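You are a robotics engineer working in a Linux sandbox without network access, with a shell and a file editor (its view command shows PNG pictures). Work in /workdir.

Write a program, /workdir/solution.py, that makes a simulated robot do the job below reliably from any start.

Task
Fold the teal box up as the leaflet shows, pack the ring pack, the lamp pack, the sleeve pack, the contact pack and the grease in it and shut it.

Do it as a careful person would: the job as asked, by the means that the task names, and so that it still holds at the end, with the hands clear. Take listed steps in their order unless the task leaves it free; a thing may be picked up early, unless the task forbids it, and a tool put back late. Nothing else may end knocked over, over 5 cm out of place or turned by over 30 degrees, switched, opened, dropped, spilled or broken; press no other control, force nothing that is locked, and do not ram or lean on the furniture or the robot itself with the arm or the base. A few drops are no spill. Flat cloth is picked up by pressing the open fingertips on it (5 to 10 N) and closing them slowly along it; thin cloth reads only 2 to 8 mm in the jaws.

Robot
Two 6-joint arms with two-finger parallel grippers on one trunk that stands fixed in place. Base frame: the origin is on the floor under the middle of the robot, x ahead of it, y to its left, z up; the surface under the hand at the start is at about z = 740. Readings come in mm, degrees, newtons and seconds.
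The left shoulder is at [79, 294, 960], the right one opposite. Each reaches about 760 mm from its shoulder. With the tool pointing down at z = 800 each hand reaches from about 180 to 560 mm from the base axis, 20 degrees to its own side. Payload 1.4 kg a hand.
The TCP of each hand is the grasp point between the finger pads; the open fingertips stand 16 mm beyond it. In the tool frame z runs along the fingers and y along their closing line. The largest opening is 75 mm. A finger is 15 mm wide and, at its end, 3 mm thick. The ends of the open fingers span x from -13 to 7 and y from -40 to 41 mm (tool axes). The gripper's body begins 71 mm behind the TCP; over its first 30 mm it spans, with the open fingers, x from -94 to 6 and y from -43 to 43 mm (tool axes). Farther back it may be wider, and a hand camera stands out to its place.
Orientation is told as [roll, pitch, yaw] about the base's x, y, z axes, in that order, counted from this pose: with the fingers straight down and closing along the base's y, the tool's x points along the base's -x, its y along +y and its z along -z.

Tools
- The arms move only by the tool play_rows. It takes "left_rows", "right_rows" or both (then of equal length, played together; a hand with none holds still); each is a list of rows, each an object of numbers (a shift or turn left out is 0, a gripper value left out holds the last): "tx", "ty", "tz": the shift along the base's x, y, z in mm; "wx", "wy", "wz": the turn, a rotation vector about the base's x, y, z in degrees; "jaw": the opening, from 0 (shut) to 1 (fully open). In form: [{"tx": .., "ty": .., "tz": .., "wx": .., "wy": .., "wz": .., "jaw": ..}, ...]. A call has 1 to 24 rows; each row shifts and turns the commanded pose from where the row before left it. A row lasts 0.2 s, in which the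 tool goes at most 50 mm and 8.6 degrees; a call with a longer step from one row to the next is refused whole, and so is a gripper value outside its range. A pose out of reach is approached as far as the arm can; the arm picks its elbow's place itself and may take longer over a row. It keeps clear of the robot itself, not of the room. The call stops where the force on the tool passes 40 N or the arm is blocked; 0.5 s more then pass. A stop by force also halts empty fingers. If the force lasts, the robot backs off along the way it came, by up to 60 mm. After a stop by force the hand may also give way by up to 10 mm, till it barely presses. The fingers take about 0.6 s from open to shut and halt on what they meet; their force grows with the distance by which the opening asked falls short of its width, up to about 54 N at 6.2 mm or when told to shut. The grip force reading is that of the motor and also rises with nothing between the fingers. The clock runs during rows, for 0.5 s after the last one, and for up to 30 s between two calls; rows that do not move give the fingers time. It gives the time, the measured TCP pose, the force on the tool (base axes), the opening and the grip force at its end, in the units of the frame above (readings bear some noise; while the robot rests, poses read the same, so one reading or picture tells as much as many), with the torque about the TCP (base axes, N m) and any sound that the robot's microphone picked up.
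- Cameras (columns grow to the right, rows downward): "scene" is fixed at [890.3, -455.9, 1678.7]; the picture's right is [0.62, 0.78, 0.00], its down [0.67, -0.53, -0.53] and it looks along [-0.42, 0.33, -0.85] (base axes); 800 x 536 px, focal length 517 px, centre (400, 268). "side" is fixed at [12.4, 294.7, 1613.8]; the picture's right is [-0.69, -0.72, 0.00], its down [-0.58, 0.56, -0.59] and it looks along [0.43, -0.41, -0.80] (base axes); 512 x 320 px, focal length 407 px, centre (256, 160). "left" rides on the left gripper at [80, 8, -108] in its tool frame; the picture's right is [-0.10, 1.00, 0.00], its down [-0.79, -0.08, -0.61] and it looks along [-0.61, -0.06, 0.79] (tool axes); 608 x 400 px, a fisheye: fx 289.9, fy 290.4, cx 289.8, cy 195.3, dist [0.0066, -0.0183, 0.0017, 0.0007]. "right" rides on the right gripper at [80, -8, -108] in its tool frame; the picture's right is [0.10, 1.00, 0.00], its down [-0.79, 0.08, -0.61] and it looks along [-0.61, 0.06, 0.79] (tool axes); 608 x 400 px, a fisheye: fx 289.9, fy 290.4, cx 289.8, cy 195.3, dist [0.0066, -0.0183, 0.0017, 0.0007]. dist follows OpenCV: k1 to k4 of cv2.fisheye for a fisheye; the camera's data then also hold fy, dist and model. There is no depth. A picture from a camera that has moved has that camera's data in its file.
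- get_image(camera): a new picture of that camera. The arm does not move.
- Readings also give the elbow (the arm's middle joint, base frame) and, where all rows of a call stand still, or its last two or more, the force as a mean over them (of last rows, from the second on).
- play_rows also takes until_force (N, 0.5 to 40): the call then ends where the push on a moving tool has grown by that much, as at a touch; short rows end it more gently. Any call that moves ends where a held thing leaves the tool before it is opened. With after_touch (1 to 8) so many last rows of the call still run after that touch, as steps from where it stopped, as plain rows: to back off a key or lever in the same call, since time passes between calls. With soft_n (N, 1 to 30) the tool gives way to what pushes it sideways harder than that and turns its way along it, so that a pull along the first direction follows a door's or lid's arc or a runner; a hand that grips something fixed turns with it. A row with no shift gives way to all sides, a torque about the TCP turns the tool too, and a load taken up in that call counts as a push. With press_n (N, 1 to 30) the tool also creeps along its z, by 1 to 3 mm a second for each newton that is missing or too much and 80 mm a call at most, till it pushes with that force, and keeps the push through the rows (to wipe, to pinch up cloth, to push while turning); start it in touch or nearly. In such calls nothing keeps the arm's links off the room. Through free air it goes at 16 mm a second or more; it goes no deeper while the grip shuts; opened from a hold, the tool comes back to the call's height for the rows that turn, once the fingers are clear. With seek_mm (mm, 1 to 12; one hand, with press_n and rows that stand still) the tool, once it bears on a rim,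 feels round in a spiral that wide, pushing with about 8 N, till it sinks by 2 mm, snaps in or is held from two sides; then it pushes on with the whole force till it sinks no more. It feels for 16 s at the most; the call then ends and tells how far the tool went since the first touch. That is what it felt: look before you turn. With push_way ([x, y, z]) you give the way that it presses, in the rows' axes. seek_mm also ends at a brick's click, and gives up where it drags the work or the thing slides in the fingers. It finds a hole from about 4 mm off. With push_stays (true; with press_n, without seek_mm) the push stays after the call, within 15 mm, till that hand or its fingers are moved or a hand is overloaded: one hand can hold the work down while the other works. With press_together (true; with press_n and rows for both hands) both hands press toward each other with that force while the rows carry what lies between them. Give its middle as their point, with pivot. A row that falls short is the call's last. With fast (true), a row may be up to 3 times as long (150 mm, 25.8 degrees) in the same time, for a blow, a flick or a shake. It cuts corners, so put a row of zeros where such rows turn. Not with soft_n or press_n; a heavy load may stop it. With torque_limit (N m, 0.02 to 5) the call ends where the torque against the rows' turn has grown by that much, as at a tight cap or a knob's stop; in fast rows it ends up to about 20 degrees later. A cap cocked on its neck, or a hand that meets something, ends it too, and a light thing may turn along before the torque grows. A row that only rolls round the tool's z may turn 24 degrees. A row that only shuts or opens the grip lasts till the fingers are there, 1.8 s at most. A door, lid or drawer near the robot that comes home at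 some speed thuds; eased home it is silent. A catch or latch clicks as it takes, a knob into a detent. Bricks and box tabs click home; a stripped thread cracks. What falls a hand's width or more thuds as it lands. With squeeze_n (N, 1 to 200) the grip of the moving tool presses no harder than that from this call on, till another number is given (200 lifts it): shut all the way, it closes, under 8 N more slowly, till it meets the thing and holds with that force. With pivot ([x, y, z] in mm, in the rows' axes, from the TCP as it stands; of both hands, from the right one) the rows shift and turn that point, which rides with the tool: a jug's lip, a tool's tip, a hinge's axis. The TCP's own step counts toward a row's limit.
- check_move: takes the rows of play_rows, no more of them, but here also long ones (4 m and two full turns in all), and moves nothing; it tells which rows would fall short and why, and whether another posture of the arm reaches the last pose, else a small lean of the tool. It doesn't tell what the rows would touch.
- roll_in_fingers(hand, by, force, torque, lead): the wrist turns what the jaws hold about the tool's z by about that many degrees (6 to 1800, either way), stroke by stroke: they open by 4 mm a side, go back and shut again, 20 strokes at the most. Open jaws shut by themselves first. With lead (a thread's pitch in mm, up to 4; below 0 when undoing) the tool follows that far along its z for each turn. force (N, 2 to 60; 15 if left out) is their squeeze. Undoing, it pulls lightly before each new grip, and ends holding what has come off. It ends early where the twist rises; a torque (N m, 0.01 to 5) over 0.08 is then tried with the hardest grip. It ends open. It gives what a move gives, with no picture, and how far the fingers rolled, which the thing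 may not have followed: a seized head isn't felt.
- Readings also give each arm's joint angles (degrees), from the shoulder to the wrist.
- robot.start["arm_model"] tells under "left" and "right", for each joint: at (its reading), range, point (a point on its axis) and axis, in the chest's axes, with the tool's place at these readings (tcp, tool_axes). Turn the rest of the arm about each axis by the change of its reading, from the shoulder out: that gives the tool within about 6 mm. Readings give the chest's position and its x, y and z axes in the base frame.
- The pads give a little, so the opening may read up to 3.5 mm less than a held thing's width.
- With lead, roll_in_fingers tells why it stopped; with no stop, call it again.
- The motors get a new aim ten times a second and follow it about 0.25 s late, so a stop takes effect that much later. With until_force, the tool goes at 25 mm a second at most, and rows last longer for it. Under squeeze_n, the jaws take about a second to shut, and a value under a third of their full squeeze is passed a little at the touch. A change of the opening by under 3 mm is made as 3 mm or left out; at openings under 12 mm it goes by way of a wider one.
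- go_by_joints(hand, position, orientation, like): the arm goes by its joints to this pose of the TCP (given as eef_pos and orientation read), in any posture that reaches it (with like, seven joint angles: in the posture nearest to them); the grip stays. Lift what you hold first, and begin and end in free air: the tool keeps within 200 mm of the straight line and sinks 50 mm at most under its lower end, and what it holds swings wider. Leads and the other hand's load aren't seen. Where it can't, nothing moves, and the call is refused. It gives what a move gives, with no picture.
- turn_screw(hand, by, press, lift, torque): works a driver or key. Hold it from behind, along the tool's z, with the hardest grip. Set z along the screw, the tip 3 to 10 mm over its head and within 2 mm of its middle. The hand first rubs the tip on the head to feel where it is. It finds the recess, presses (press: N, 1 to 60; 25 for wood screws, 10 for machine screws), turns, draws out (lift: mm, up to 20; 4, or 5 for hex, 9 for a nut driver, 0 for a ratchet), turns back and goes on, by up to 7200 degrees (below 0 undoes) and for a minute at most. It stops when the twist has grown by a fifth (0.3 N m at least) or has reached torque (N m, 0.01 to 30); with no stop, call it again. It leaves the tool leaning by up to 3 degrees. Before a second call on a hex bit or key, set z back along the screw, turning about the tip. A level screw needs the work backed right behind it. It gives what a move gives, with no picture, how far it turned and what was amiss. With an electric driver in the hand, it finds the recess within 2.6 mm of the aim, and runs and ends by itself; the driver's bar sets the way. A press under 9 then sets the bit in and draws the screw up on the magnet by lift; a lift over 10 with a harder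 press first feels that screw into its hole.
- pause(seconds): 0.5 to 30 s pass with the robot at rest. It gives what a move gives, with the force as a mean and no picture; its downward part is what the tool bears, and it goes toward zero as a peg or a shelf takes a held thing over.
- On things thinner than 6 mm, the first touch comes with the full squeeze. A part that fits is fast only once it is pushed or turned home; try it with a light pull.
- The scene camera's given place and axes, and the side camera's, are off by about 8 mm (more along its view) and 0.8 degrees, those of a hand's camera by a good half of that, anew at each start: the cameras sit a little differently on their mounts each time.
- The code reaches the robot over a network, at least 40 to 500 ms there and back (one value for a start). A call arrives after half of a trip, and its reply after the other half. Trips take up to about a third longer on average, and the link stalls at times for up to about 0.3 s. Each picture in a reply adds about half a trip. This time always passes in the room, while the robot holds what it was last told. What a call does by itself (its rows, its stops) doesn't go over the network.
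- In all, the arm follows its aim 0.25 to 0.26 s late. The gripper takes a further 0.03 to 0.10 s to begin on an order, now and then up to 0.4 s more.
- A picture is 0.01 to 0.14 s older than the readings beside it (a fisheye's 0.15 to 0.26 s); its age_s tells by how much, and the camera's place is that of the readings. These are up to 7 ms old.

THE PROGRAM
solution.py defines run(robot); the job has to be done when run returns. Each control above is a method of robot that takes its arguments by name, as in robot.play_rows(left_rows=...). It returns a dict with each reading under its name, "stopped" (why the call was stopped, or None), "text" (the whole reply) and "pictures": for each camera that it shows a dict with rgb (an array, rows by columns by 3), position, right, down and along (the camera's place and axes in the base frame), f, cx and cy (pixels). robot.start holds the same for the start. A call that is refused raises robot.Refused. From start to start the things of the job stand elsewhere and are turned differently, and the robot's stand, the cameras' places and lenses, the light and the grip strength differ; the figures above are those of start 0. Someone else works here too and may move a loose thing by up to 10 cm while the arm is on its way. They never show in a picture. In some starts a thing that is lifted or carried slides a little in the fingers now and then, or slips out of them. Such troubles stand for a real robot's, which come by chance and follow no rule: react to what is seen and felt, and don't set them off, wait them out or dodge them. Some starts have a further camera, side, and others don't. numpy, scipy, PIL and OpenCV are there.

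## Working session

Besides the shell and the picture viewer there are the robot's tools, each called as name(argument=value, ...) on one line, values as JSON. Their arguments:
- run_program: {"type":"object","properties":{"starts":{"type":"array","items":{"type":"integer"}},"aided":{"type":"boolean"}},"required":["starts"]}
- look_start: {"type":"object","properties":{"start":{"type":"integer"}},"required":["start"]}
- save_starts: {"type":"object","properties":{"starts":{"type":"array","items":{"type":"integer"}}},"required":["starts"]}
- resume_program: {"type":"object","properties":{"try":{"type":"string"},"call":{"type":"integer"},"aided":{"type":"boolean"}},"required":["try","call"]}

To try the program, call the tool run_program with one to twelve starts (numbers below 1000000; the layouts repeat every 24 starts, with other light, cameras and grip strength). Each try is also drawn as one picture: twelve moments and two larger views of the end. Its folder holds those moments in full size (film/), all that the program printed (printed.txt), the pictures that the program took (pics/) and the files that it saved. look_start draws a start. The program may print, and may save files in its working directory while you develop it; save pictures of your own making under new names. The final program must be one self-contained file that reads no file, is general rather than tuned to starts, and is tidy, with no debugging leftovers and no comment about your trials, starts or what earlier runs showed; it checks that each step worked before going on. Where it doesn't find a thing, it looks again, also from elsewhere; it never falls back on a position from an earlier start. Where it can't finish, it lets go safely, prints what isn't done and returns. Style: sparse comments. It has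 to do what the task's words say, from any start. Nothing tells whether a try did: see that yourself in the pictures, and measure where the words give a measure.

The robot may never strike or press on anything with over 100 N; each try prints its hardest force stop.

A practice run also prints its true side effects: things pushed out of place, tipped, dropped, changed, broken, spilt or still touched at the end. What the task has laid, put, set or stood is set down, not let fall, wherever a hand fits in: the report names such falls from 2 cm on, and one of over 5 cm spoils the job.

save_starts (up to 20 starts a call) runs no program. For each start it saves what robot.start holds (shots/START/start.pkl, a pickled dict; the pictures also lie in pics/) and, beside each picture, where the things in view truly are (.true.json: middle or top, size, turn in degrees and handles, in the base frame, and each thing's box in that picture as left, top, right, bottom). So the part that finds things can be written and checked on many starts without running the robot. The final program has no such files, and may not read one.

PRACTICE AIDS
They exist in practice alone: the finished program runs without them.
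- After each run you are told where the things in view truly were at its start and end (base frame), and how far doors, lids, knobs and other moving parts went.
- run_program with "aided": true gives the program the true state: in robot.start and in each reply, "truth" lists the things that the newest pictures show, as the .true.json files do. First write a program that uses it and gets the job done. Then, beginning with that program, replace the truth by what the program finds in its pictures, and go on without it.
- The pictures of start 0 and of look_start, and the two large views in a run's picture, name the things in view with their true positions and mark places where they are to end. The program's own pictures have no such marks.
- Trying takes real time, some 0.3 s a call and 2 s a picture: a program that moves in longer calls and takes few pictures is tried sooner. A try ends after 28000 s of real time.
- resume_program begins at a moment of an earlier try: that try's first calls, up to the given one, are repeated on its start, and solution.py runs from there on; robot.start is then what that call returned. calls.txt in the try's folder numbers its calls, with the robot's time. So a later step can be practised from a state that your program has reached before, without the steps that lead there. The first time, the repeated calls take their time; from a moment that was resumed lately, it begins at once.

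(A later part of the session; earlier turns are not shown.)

```bash
cd /workdir; grep -n "== 15" -A75 runs/090_start444/out.txt | cut -d- -f2- | cut -c1-190
```

```text
255:== 15 creasing the wings after #236 real 29
#237 park t=465 r[193 348 189] e[0 -2 -1] F[4 -2 -3] o0/42 | 445,-43,188 
#238 leave_wall t=467 l[28 -85 107] e[-2 0 -4] F[-5 5 0] o40/0 | I=98
#239 hold t=469 l[44 26 99] e[-1 1 1] F[6 -9 -2] o0/41 | 
#240 hold t=472 l[46 25 1] e[1 0 -2] F[1 -3 19] o0/41 | 
#241 look t=474 r[75 232 181] e[4 -1 6] F[0 0 0] o0/42 | 
 fit right ok 253/0 e[-2.8 -2.3 -0.2] T:73/81
#243 lay t=478 r[-142 234 102] e[1 -1 5] F[-3 0 1] o0/42 | 
#244 lay t=480 r[-116 235 33] e[-4 0 1] F[-6 0 0] o0/42 | Lw=82
#245 lay t=481 r[-85 234 29] e[-3 -1 -3] F[-6 1 0] o0/42 | Lw=121
#246 lay t=482 r[-83 235 31] e[-5 0 -1] F[-8 1 -3] o0/42 | 
#247 lay t=484 r[-75 235 23] e[-5 0 1] F[-6 -1 3] o0/41 | Lw=138
#248 lay t=484 r[-73 235 22] e[-7 0 0] F[-6 1 1] o0/42 | Lw=142
#249 lay t=489 r[-66 234 5] e[3 -1 -3] F[-1 2 7] o0/42 | Lw=172
#250 lay t=492 r[-130 234 96] e[2 -1 -6] F[8 0 -2] o0/41 | Lw=98
#251 look t=495 r[71 233 172] e[0 0 -3] F[-2 -1 0] o0/42 | 
 fit right ok 257/0 e[-2.5 -2.9 -0.4] T:72/81
#253 lay t=498 r[145 234 96] e[3 -1 -1] F[4 -1 0] o0/42 | 
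#254 lay t=500 r[129 235 30] e[17 0 -1] F[5 1 3] o0/42 | Rw=43
#255 lay t=502 r[95 238 32] e[13 3 1] F[3 3 5] o0/41 | 446,-33,195 Rw=48 LBe=93
#256 lay t=503 r[80 239 32] e[12 4 0] F[11 1 5] o0/42 | 446,-29,198 Rw=51
#257 lay t=504 r[63 240 23] e[6 5 1] F[10 0 7] o0/41 | 445,-25,202 Rw=53
#258 lay t=510 r[75 237 0] e[9 2 -8] F[0 0 4] o0/42 | Rw=47
#259 lay t=512 r[137 234 98] e[5 -1 -3] F[-1 0 -2] o0/42 | 
#260 park t=515 r[195 350 188] e[4 -2 -2] F[3 -2 -2] o0/41 | 
#261 rise t=517 l[36 19 103] e[-3 -2 -7] F[5 -7 -2] o0/41 | 
#262 look t=518 l[92 38 175] e[-1 1 0] F[0 2 0] o0/41 | 
 fit left ok 156/2 e[-5.4 -4. -0.2] T:72/81
#264 look t=521 l[34 -116 172] e[-3 5 -3] F[-1 2 0] o0/42 | 
 fit left ok 225/0 e[-4.7 -2.8 -0.5] T:72/81
#266 take_wall t=523 l[40 -82 105] e[-1 2 1] F[2 -5 -1] o44/0 | 
#267 take_wall t=525 l[25 -80 29] e[0 3 3] F[1 0 1] o44/0 | 
#268 take_wall t=526 l[25 -82 27] e[0 2 1] F[0 -1 0] o9/54 | 445,-26,202 I=100 T=80
#269 slide t=528 l[9 -73 28] e[-1 2 2] F[1 -1 0] o9/54 | 448,-39,189 t1 z743 
#270 look t=530 r[76 176 176] e[4 0 1] F[-2 0 1] o0/42 | 447,-39,189 t0 z743 
 fit right ok 277/0 e[-3.5 -2.1 -0.8] T:71/80
#272 park t=532 r[196 356 187] e[-1 2 -3] F[-4 3 1] o0/42 | 
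#273 leave_wall t=534 l[27 -80 109] e[-1 3 -4] F[3 -4 -2] o40/0 | 447,-39,188 I=99
#274 hold t=537 l[42 26 100] e[-3 1 2] F[-4 4 0] o0/42 | 
#275 hold t=540 l[46 27 0] e[1 2 -3] F[-2 2 21] o0/42 | 
#276 look t=542 r[77 233 173] e[6 0 -2] F[2 1 0] o0/42 | 
 fit right ok 271/0 e[-2.3 -2.1 -0. ] T:70/80
#278 lay t=545 r[143 231 95] e[1 -4 -1] F[3 0 0] o0/41 | 
#279 lay t=547 r[129 233 31] e[16 -2 -1] F[6 2 2] o0/41 | Rw=44
#280 lay t=549 r[99 236 31] e[17 1 -1] F[5 2 4] o0/42 | 449,-29,195 
#281 lay t=550 r[80 238 31] e[16 3 0] F[8 0 5] o0/41 | 449,-25,199 Rw=49
#282 lay t=551 r[63 239 23] e[11 4 1] F[8 1 6] o0/42 | 448,-20,203 Rw=47
#283 lay t=556 r[74 238 0] e[10 3 -8] F[1 -1 5] o0/42 | Rw=36
#284 lay t=559 r[135 235 98] e[3 0 -3] F[0 0 -3] o0/42 | 
#285 park t=562 r[195 352 188] e[0 -3 -2] F[-1 0 -1] o0/42 | 
#286 rise t=564 l[37 18 103] e[-1 -2 -7] F[4 -5 -2] o0/42 | 
#287 look t=565 l[89 41 171] e[-3 4 -4] F[-1 2 0] o0/42 | 
 fit left ok 150/0 e[-5.3 -4.7 -0.2] T:70/80
#289 look t=567 l[33 -119 171] e[-3 3 -4] F[-1 3 0] o0/42 | 
 fit left ok 221/1 e[-4.6 -2.9 -0.4] T:70/80
#291 take_wall t=570 l[42 -83 106] e[0 0 2] F[1 -5 1] o44/0 | 
#292 take_wall t=571 l[23 -80 28] e[-2 3 2] F[1 0 1] o44/0 | 
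#293 take_wall t=573 l[23 -80 28] e[-2 3 2] F[0 0 1] o9/54 | 449,-23,203 I=101
#294 slide t=574 l[11 -70 28] e[-2 2 2] F[2 -4 1] o9/54 | 446,-38,189 T=79
#295 look t=577 r[72 175 177] e[1 -1 2] F[1 0 -1] o0/42 | 
 fit right ok 272/1 e[-3.2 -2. -0.9] T:68/79
#297 park t=579 r[195 356 186] e[0 -1 -4] F[-4 2 2] o0/42 | 446,-38,188 
#298 leave_wall t=581 l[24 -81 113] e[-2 1 -1] F[3 -3 -2] o40/0 | 446,-39,188 I=100
#299 hold t=583 l[42 26 100] e[-3 1 2] F[7 -9 -2] o0/41 | 
#300 hold t=586 l[45 24 0] e[0 -1 -3] F[3 -4 21] o0/42 | 
#301 look t=588 r[76 233 175] e[5 -1 0] F[2 0 0] o0/42 | 
 fit right ok 264/0 e[-2.6 -1.9 -0. ] T:67/79
#303 lay t=591 r[143 233 95] e[1 -2 -1] F[-4 1 0] o0/41 | 
#304 lay t=593 r[115 233 31] e[3 -2 0] F[2 -1 0] o0/42 | 
#305 lay t=595 r[67 235 37] e[-15 0 6] F[-3 1 -1] o0/42 | 
#306 lay t=596 r[74 237 27] e[-16 2 5] F[0 0 1] o0/42 | 
#307 lay t=597 r[72 237 25] e[-13 2 2] F[2 0 0] o0/42 | 
#308 lay t=602 r[90 236 2] e[6 1 -5] F[1 0 6] o0/41 | 
#309 lay t=604 r[134 235 98] e[2 0 -4] F[-1 0 -4] o0/41 | 
#310 park t=607 r[196 352 188] e[1 -4 -2] F[1 -2 -1] o0/41 | 
#311 rise t=609 l[42 23 103] e[-3 -1 -7] F[-5 7 0] o0/41 | 
```

```bash
cd /workdir; sed -n 150,172p src/f_fold.py; grep -n "== 11" -A22 runs/090_start444/out.txt | cut -d- -f2- | cut -c1-170; grep "Rw[=:]" runs/090_start444/out.txt | cut -c1-150 | head -12; cat > dev/wingstat.py <<'EOF'
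import glob,re,sys
for f in sorted(sum((glob.glob(f'/workdir/runs/{p}*/out.txt') for p in sys.argv[1:]),[])):
    t=open(f).read()
    if '== 16' not in t and '444' not in f: continue
    pre,post=t.split('== 15'); post=post.split('== 16')[0]
    b=pre.split('== 11')[1].split('== 12')[0]
    print(f[14:26],'bend',' '.join(re.findall(r'Rw=(\d+)',b)),'|',' '.join(re.findall(r'Rw=(\d+)',pre.split('== 12')[1])),'| lay',' '.join(re.findall(r'Rw=(\d+)',post)[:9]),'z',re.findall(r'lay t=\d+ r\[1[0-3]\d \d+ ([123]\d)\]',post)[:1],'| Lw',re.findall(r'Lw=(\d+)',pre)[-1:],' '.join(re.findall(r'Lw=(\d+)',post)[:3]))
EOF
python3 dev/wingstat.py 082 083 084 090
```

```text
        self.go(left=[rest] + [Way(jaw=22)] * 3 + [backed(rest, 35, 22), Way(backed(rest, 35, 22).point + Z * 50)])
        self.expect(ear, 0, 12)
        self.measure("left", END[s] + " side", 60, 25, 60 * s, -60, 8)

    def lay(self, name, along, press, dwell, push=1.0, reach=29):
        """The right hand lays a standing flap right over, so that it springs back to upright."""
        O, out = crease(name)
        O, e = O + Y * along, heading(out)
        start = O + e * 45 + Z * 30
        body, roll, pitch = self.easiest(
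            "right", lambda *how: [Way(p, astride(out, *how), at=TIP) for p in (start, start + Z * 60, O - e * 50)],
            lambda body, roll, pitch: (abs(roll + 10) + abs(pitch)) / 10, (90, -90), range(-30, 31, 10), range(-30, 31, 10))
        self.fly(right=[Way(start + Z * 65, astride(out, body, roll, pitch), 0, at=TIP)])
        self.go(right=[Way(start), Way(O + e * 15 + Z * 30)], step=15)
        extra = 0
        for r, z, ahead, down in ((15, 30, 2.5, 1), (reach - 1, 21, 3, 3)):
            goal = O - e * r + Z * z
            extra = self.urge("right", Way(goal, force=-e * ahead * push - Z * down), -e, min(extra, extra * push), 3, 30)
            extra -= 1.5 * max((goal - self.tip("right")) @ e - 1, 0)
        self.go(right=[Way(O - e * (reach + min(extra, extra * k)) + Z * z, force=-e * ahead * push - Z * 5)
                       for z, k, ahead in ((15, .8, 2.2), (10, .6, 1.4), (6, .4, .7))] + [Way(force=-Z * press)] * dwell, step=6)
        self.go(right=[Way(O + e * x + Z * z) for x, z in ((-20, 25), (10, 38), (35, 50), (35, 100))], step=20)

196:== 11 bending the near wing after #181 real 20
#182 look t=360 l[24 -128 172] e[2 0 -3] F[-1 1 0] o75/0 | 
 fit left ok 183/0 e[-5.3 -2.8 -0.4] 
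#184 take_wall t=363 l[42 -82 104] e[0 2 0] F[1 -8 -1] o44/0 | 
#185 take_wall t=364 l[26 -83 28] e[1 1 2] F[0 3 2] o44/0 | B=-1
#186 take_wall t=366 l[26 -83 26] e[1 0 0] F[0 -1 0] o9/54 | 399,-86,205 I=98 B=0
#187 slide t=368 l[3 -34 28] e[0 1 2] F[-1 1 2] o9/54 | 428,-132,193 t1 z743 I=99
#188 look t=370 r[67 151 176] e[-3 -3 1] F[-3 1 2] o35/0 | 
 fit right ok 228/0 e[-4.3 -2.1 -0.2] 
#190 bend t=372 l[9 -89 65] e[-3 -1 -3] F[-6 8 0] o9/54 | 441,-125,194 t21 z788 
#191 bend t=374 r[128 225 182] e[0 -2 -1] F[-2 1 2] o64/0 | 
#192 bend t=376 r[94 234 137] e[0 0 4] F[1 0 3] o64/0 | Lid=4
#193 bend t=378 r[83 232 140] e[5 0 -2] F[2 -1 -1] o3/54 | 447,-121,195 t21 z788 Rw=12
#194 bend t=381 l[30 -85 40] e[-5 -2 0] F[-1 0 1] o9/54 r[89 238 43] e[-1 -1 15] F[8 -4 7] o3/54 | 432,-126,194 t10 z760 Rw=96 Lid=1
#195 bend t=385 r[130 239 63] e[-3 0 -3] F[-2 3 -2] o30/0 | 431,-127,194 t11 z761 Rw=47 Lid=4
#196 bend t=386 r[129 236 100] e[-2 -3 -3] F[1 -2 -2] o30/0 | 
#197 bend t=387 l[29 -81 28] e[0 2 2] F[4 -9 1] o9/54 | 428,-134,193 t1 z743 
#198 look t=390 r[123 208 172] e[0 -1 -3] F[6 -1 -3] o30/0 | 
 fit right ok 253/1 e[-4.8 -2.9 0.3] RBe:57/66
== 12 bending the flap after #199 real 22
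#200 slide t=393 l[-58 -184 24] e[-1 4 -2] F[-2 3 1] o9/54 | 443,-31,164 
#201 look t=395 r[28 187 176] e[-2 -3 1] F[1 1 -1] o30/0 | 
 fit right ok 216/1 e[-1.4 -0.7 -0.3] RBe:40/66
#193 bend t=378 r[83 232 140] e[5 0 -2] F[2 -1 -1] o3/54 | 447,-121,195 t21 z788 Rw=12
#194 bend t=381 l[30 -85 40] e[-5 -2 0] F[-1 0 1] o9/54 r[89 238 43] e[-1 -1 15] F[8 -4 7] o3/54 | 432,-126,194 t10 z760 Rw=96 Lid=1
#195 bend t=385 r[130 239 63] e[-3 0 -3] F[-2 3 -2] o30/0 | 431,-127,194 t11 z761 Rw=47 Lid=4
 fit right ok 237/1 e[-2.7 -1. -0.2] RBe:16/66 T:74/81 Rw:54/47
#254 lay t=500 r[129 235 30] e[17 0 -1] F[5 1 3] o0/42 | Rw=43
#255 lay t=502 r[95 238 32] e[13 3 1] F[3 3 5] o0/41 | 446,-33,195 Rw=48 LBe=93
#256 lay t=503 r[80 239 32] e[12 4 0] F[11 1 5] o0/42 | 446,-29,198 Rw=51
#257 lay t=504 r[63 240 23] e[6 5 1] F[10 0 7] o0/41 | 445,-25,202 Rw=53
#258 lay t=510 r[75 237 0] e[9 2 -8] F[0 0 4] o0/42 | Rw=47
#279 lay t=547 r[129 233 31] e[16 -2 -1] F[6 2 2] o0/41 | Rw=44
#281 lay t=550 r[80 238 31] e[16 3 0] F[8 0 5] o0/41 | 449,-25,199 Rw=49
#282 lay t=551 r[63 239 23] e[11 4 1] F[8 1 6] o0/42 | 448,-20,203 Rw=47
082_start336 bend 38 121 61 | 60 | lay 66 107 113 118 151 172 99 z ['31'] | Lw ['69'] 82 121 144
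082_start338 bend 36 121 61 |  | lay 63 106 114 145 149 172 99 z ['32'] | Lw ['69'] 80 121 144
082_start339 bend 34 120 61 | 60 | lay 63 108 110 115 144 172 97 z ['33'] | Lw ['69'] 82 120 148
082_start341 bend 38 121 62 | 61 | lay 64 104 112 119 152 156 172 100 z [] | Lw ['70'] 83 121 156
082_start344 bend 36 121 62 | 61 | lay 62 100 105 108 141 172 97 z ['32'] | Lw ['70'] 85 124 158
082_start345 bend 38 122 61 |  | lay 63 101 107 136 172 97 z ['33'] | Lw ['69'] 86 123 126
082_start347 bend 38 122 61 |  | lay 63 110 115 143 147 172 98 z ['34'] | Lw ['68'] 77 120 144
082_start348 bend 36 121 61 |  | lay 64 106 115 146 172 98 z ['32'] | Lw ['70'] 81 121 143
082_start349 bend 38 122 62 |  | lay 64 112 113 144 146 172 98 z ['31'] | Lw ['69'] 80 122 147
082_start354 bend 34 120 60 |  | lay 63 104 113 142 172 98 z ['33'] | Lw ['69'] 75 122 148
082_start356 bend 37 121 61 |  | lay 63 105 111 113 121 166 92 z ['32'] | Lw ['69'] 80 120 148
082_start359 bend 34 120 60 |  | lay 62 105 113 143 148 172 98 z ['31'] | Lw ['69'] 79 120 152
083_start361 bend 38 122 62 |  | lay 64 106 138 172 98 z ['32'] | Lw ['70'] 83 121 124
083_start364 bend 36 121 62 |  | lay 65 109 116 143 149 172 99 z ['32'] | Lw ['69'] 80 120 144
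083_start366 bend 38 122 61 |  | lay 64 106 114 117 149 154 172 99 z ['29'] | Lw ['68'] 79 121 146
083_start367 bend 38 122 62 |  | lay 65 102 114 117 148 154 172 100 z ['32'] | Lw ['70'] 80 121 146
083_start370 bend 36 121 61 |  | lay 101 103 133 172 96 z ['34'] | Lw ['69'] 88 125 160
083_start374 bend 35 121 61 |  | lay 63 106 111 117 146 172 98 z ['32'] | Lw ['68'] 81 124 153
083_start375 bend 37 122 62 |  | lay 105 134 171 96 z ['34'] | Lw ['69'] 83 121 125
083_start376 bend 38 122 61 |  | lay 65 108 113 117 145 172 98 z ['35'] | Lw ['68'] 78 120 142
083_start377 bend 35 121 61 |  | lay 65 107 115 119 148 156 172 100 z ['31'] | Lw ['70'] 81 120 141
083_start381 bend 37 122 61 |  | lay 66 100 103 94 95 61 66 107 115 z ['31'] | Lw ['69'] 84 120 146
083_start382 bend 37 122 61 |  | lay 64 106 115 118 149 154 172 99 z ['30'] | Lw ['69'] 80 121 146
084_start344 bend 37 122 62 |  | lay 103 107 136 144 172 98 z ['31'] | Lw ['70'] 84 121 122
084_start345 bend 37 122 62 | 61 | lay 62 99 105 137 172 97 z ['32'] | Lw ['69'] 88 121 122
084_start370 bend 35 120 61 | 60 | lay 64 104 112 116 149 153 172 99 z ['31'] | Lw ['69'] 83 121 122
084_start379 bend 37 121 62 |  | lay 65 109 115 117 149 154 172 100 z ['30'] | Lw ['70'] 82 120 121
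084_start385 bend 37 122 62 | 61 | lay 65 106 113 118 149 154 172 100 z ['31'] | Lw ['70'] 81 121 129
084_start387 bend 32 118 59 |  | lay 61 106 112 138 144 170 96 z ['34'] | Lw ['68'] 82 121 139
084_start388 bend 33 120 60 |  | lay 62 108 113 116 146 172 98 z ['31'] | Lw ['68'] 79 120 121
084_start390 bend 36 121 61 |  | lay 63 108 112 142 172 98 z ['31'] | Lw ['69'] 78 121 135
084_start396 bend 37 122 61 |  | lay 62 104 114 116 150 156 172 100 z ['29'] | Lw ['69'] 83 121 133
084_start399 bend 38 121 62 |  | lay 64 109 115 145 172 98 z ['32'] | Lw ['70'] 81 121 122
084_start402 bend 37 122 61 |  | lay 63 107 114 116 147 151 172 99 z ['32'] | Lw ['68'] 82 120 121
084_start407 bend 38 122 61 |  | lay 63 106 111 116 148 153 172 99 z ['32'] | Lw ['69'] 80 121 133
090_start433 bend 37 122 61 |  | lay 65 112 114 144 148 172 98 z ['31'] | Lw ['69'] 81 121 122
090_start438 bend 37 121 61 |  | lay 62 104 113 117 121 160 172 100 z ['29'] | Lw ['69'] 84 121 122
090_start444 bend 12 96 47 |  | lay 43 48 51 53 47 44 49 47 36 z ['30'] | Lw ['68'] 82 121 138
090_start446 bend 36 121 60 |  | lay 63 109 113 115 144 172 98 z ['33'] | Lw ['68'] 81 121 133
090_start447 bend 37 122 62 | 61 | lay 64 111 112 116 145 172 98 z ['32'] | Lw ['69'] 80 121 132
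090_start448 bend 36 121 61 |  | lay 63 106 116 143 148 172 99 z ['32'] | Lw ['69'] 81 121 122
090_start449 bend 37 121 61 |  | lay 65 110 115 146 150 172 99 z ['32'] | Lw ['70'] 81 121 122
090_start451 bend 36 121 60 |  | lay 62 104 114 116 146 172 98 z ['31'] | Lw ['70'] 83 120 135
090_start452 bend 38 122 62 |  | lay 63 105 135 172 97 z ['35'] | Lw ['70'] 84 121 122
090_start453 bend 37 122 61 |  | lay 67 104 106 109 147 172 98 z ['30'] | Lw ['69'] 78 120 121
090_start454 bend 35 121 62 |  | lay 66 108 115 118 150 157 172 101 z ['29'] | Lw ['70'] 80 120 132
090_start475 bend 36 122 61 |  | lay 64 106 113 115 147 152 172 99 z ['31'] | Lw ['68'] 80 120 127
```

```bash
cd /workdir; for n in 448 433; do grep -h "== 22" -A52 runs/090_start$n/out.txt | tail -43 | sed 's/ ri=.*//; s/ o[0-9]*\/[0-9]*//g' | cut -c1-130; echo; done; grep -h "== 11" -A12 runs/090_start4[45][3679]/out.txt | grep bend | grep "o3/" | cut -c1-150
```

```text
#375 shut t=777 l[11 -127 71] e[1 -2 -4] F[0 -2 -2] |
#376 tuck t=778 r[10 3 122] e[-2 2 7] F[6 -1 1] | Lid=53
#377 tuck t=779 r[12 4 106] e[0 1 6] F[-1 0 2] | B=91 Lid=60
#378 tuck t=780 r[12 4 99] e[0 1 7] F[0 0 2] | Lid=64
#379 tuck t=782 l[9 -93 75] e[-1 -3 -1] F[1 -3 1] | Flap=68
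FAULT tuck
#380 tuck t=783 r[12 -2 82] e[0 5 15] F[3 3 8] | Lid=74 Flap=55
#381 tuck t=784 r[12 -2 78] e[0 4 18] F[1 3 9] | B=90 Lid=77 Flap=46
#382 tuck t=786 l[8 -140 98] e[-2 0 -2] F[-1 3 -1] | B=91 Lid=82 Flap=53
#383 tuck t=787 r[13 -3 63] e[1 5 7] F[4 2 7] | Lid=86 Flap=38
#384 tuck t=790 r[16 4 110] e[4 4 -5] F[2 -1 -1] | Lid=66 Flap=54
#385 tuck t=791 l[8 -137 138] e[-2 -2 -4] F[-3 1 -2] | RBe=92 B=85
#386 tuck t=792 r[15 6 105] e[3 1 2] F[1 0 1] | RBe=90 Lid=68
#387 tuck t=795 l[8 -92 76] e[-2 -2 0] F[0 -2 2] | Flap=55
FAULT tuck
#388 tuck t=797 r[15 -1 87] e[3 5 12] F[1 3 7] | 407,-20,210 Lid=77 Flap=25
#389 tuck t=798 r[13 -3 68] e[1 3 7] F[1 1 5] | 410,-22,210 B=88 Lid=87 Flap=-17
#390 tuck t=800 l[7 -140 98] e[-3 0 -2] F[-1 5 -2] | Flap=9
#391 tuck t=801 r[16 -3 60] e[4 6 4] F[4 2 7] | Lid=90 Flap=7
#392 tuck t=803 r[17 5 108] e[5 4 -6] F[-5 0 -2] | 409,-22,210 B=85 Lid=69 Flap=9 Lw=98
#393 tuck t=805 l[7 -137 138] e[-3 -2 -4] F[-1 0 -2] | 
#394 tuck t=806 r[16 9 108] e[4 0 -1] F[7 -1 1] | RBe=89 B=84 Lid=67
#395 tuck t=809 l[8 -91 78] e[-2 -1 2] F[-1 0 1] | 
FAULT tuck
#396 tuck t=811 r[16 -2 77] e[4 4 3] F[1 1 4] | 410,-23,210 Lid=83 Flap=-39
#397 tuck t=812 r[16 -2 75] e[4 4 4] F[1 1 3] | Lid=84 Flap=-40
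#398 tuck t=813 l[7 -140 97] e[-3 0 -3] F[-2 4 -1] | B=87 Flap=-7
#399 tuck t=815 r[18 -2 59] e[6 6 4] F[4 1 7] | B=88 Lid=91
#400 tuck t=817 r[18 1 109] e[6 1 -6] F[4 0 -2] | Lid=69
#401 tuck t=819 l[10 -137 138] e[0 -2 -4] F[0 0 -3] | B=85
#402 tuck t=820 r[17 5 100] e[5 2 1] F[3 -1 0] | Lid=72
#403 tuck t=823 l[8 -92 77] e[-2 -2 1] F[0 0 1] | 
#404 tuck t=825 l[9 -47 80] e[-1 3 4] F[0 -5 1] | 425,-50,209 Lid=76 Flap=-44
#405 tuck t=826 r[16 -1 77] e[4 6 3] F[7 0 4] | Lid=85 Flap=-62 la=406,-15,754 co=355,-41,752 gr=405,-103,754
#406 tuck t=827 r[16 0 75] e[4 6 3] F[1 1 3] | 425,-51,209 Lid=86 Flap=-64 sl=456,12,753
#407 tuck t=830 l[8 -140 98] e[-2 0 -2] F[-3 6 -2] | Flap=-8 co=355,-42,752 gr=405,-104,754
#408 tuck t=831 r[18 -1 60] e[6 8 4] F[2 2 7] | Lid=91 Flap=-12 gr=405,-104,753
#409 tuck t=834 r[17 5 111] e[5 5 -4] F[-2 1 0] | Lid=73 Flap=-8 gr=405,-104,754
#410 tuck t=835 l[10 -136 138] e[0 -1 -4] F[-1 0 -2] | 
#411 tuck t=836 r[17 9 109] e[5 3 3] F[4 -1 1] | 
#412 tuck t=838 r[17 9 105] e[5 2 2] F[0 0 1] | Lid=74
#413 tuck t=840 l[9 -91 76] e[-1 -1 0] F[0 -1 2] | 
#414 tuck t=842 l[6 -59 81] e[-4 5 5] F[1 -4 1] | 426,-53,209

#421 shut t=753 l[11 -126 120] e[1 -1 0] F[-3 5 -1] | 
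#422 shut t=756 l[12 -90 48] e[2 -2 2] F[3 -4 2] | 
#423 slip_under_lid t=758 r[123 246 147] e[-2 -1 2] F[0 0 1] | 
#424 slip_under_lid t=761 r[61 227 26] e[-1 -3 1] F[1 -1 1] | Lid=5
#425 shut t=764 r[33 131 172] e[-2 0 -2] F[-1 1 1] | 405,-22,209 Lid=9 la=389,2,754 gr=389,-82,754
#426 shut t=765 l[10 -86 51] e[0 2 5] F[0 -1 1] r[11 48 179] e[-4 4 2] F[1 1 0] | Lid=20
#427 shut t=767 r[6 8 145] e[-6 0 8] F[7 -2 2] | Lid=44
#428 shut t=768 l[11 -129 72] e[1 -4 -3] F[-1 -2 -3] | 
#429 tuck t=770 r[7 -1 121] e[-5 -2 6] F[1 1 1] | Lid=56
#430 tuck t=770 r[8 1 104] e[-4 -2 5] F[0 0 4] | Lid=63
#431 tuck t=771 r[8 1 98] e[-4 -2 5] F[3 0 2] | B=91 Lid=66
#432 tuck t=773 l[10 -95 77] e[0 -5 1] F[1 -2 1] | Flap=66
FAULT tuck
#433 tuck t=774 r[9 -5 82] e[-3 1 13] F[4 3 8] | B=90 Lid=76 Flap=47
#434 tuck t=775 r[9 -5 68] e[-3 1 8] F[1 1 4] | B=91 Lid=84 Flap=52
#435 tuck t=776 l[9 -141 101] e[-1 -1 1] F[0 4 0] | 
#436 tuck t=777 r[9 -5 63] e[-3 3 7] F[3 3 8] | Lid=86 Flap=33
#437 tuck t=779 r[13 1 107] e[1 0 -7] F[0 0 -2] | B=85 Lid=68 Flap=52
#438 tuck t=780 l[10 -139 140] e[0 -4 -2] F[0 -3 -2] | RBe=92
#439 tuck t=781 r[12 3 104] e[0 -2 1] F[2 0 2] | RBe=90 Lid=69
#440 tuck t=784 l[10 -94 78] e[0 -4 2] F[1 -3 2] | Flap=55
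FAULT tuck
#441 tuck t=785 r[12 -6 75] e[0 0 1] F[1 1 0] | 406,-22,209 Lid=84 Flap=52
#442 tuck t=787 l[10 -142 99] e[0 -2 -1] F[-2 6 -2] | B=88
#443 tuck t=788 r[13 -9 64] e[1 -1 8] F[6 1 8] | B=90 Lid=86 Flap=34
#444 tuck t=790 r[12 1 108] e[0 1 -6] F[-7 2 -1] | B=85 Lid=69 Flap=52
#445 tuck t=792 l[9 -141 140] e[-1 -6 -2] F[1 -2 -3] | RBe=91
#446 tuck t=792 r[12 6 108] e[0 -3 -1] F[-1 0 0] | RBe=90 B=84 Lid=68
#447 tuck t=795 l[10 -93 79] e[0 -3 3] F[0 -1 1] | 
#448 tuck t=797 l[11 -68 66] e[1 -18 -10] F[0 -5 -2] | 407,-24,209 Lid=67 Flap=93
#449 tuck t=798 l[11 -49 66] e[1 -19 -10] F[1 -7 0] | 411,-29,209 Lid=68 Flap=111
#450 tuck t=800 r[7 8 95] e[-5 14 20] F[2 8 13] | 416,-30,210 F=89 Lid=74 Flap=103
#451 tuck t=801 r[7 8 94] e[-5 14 33] F[7 8 18] | 
#452 tuck t=803 l[10 -142 99] e[0 -2 -1] F[1 3 -1] | 416,-30,209 F=90 B=88 Rw=97 Lid=92 Flap=88
#453 tuck t=804 r[11 -5 54] e[-1 4 -1] F[2 2 5] | R=90 B=89 Lid=93 Flap=87
#454 shut t=809 r[12 -4 53] e[0 4 -2] F[3 1 13] | 
#455 shut t=812 r[10 -7 160] e[-2 -3 -3] F[0 0 -1] | 
#456 park t=815 r[278 299 189] e[-5 -1 -1] F[-4 3 1] | 
#457 look t=817 l[21 -72 176] e[-1 -4 1] F[-2 6 2] | 
 fit left ok 272/1 e[-3. 1.1 0.1] T:72/83 Flap:76/87
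#459 is_shut t=818 l[23 -73 175] e[1 -5 0] F[1 -2 -1] | 
#461 park t=820 l[-88 -330 189] e[-1 -2 -1] F[-4 4 2] r[285 286 189] e[-5 -1 -1] F[0 0 0] | 
DONE real 49.44506304661433
```

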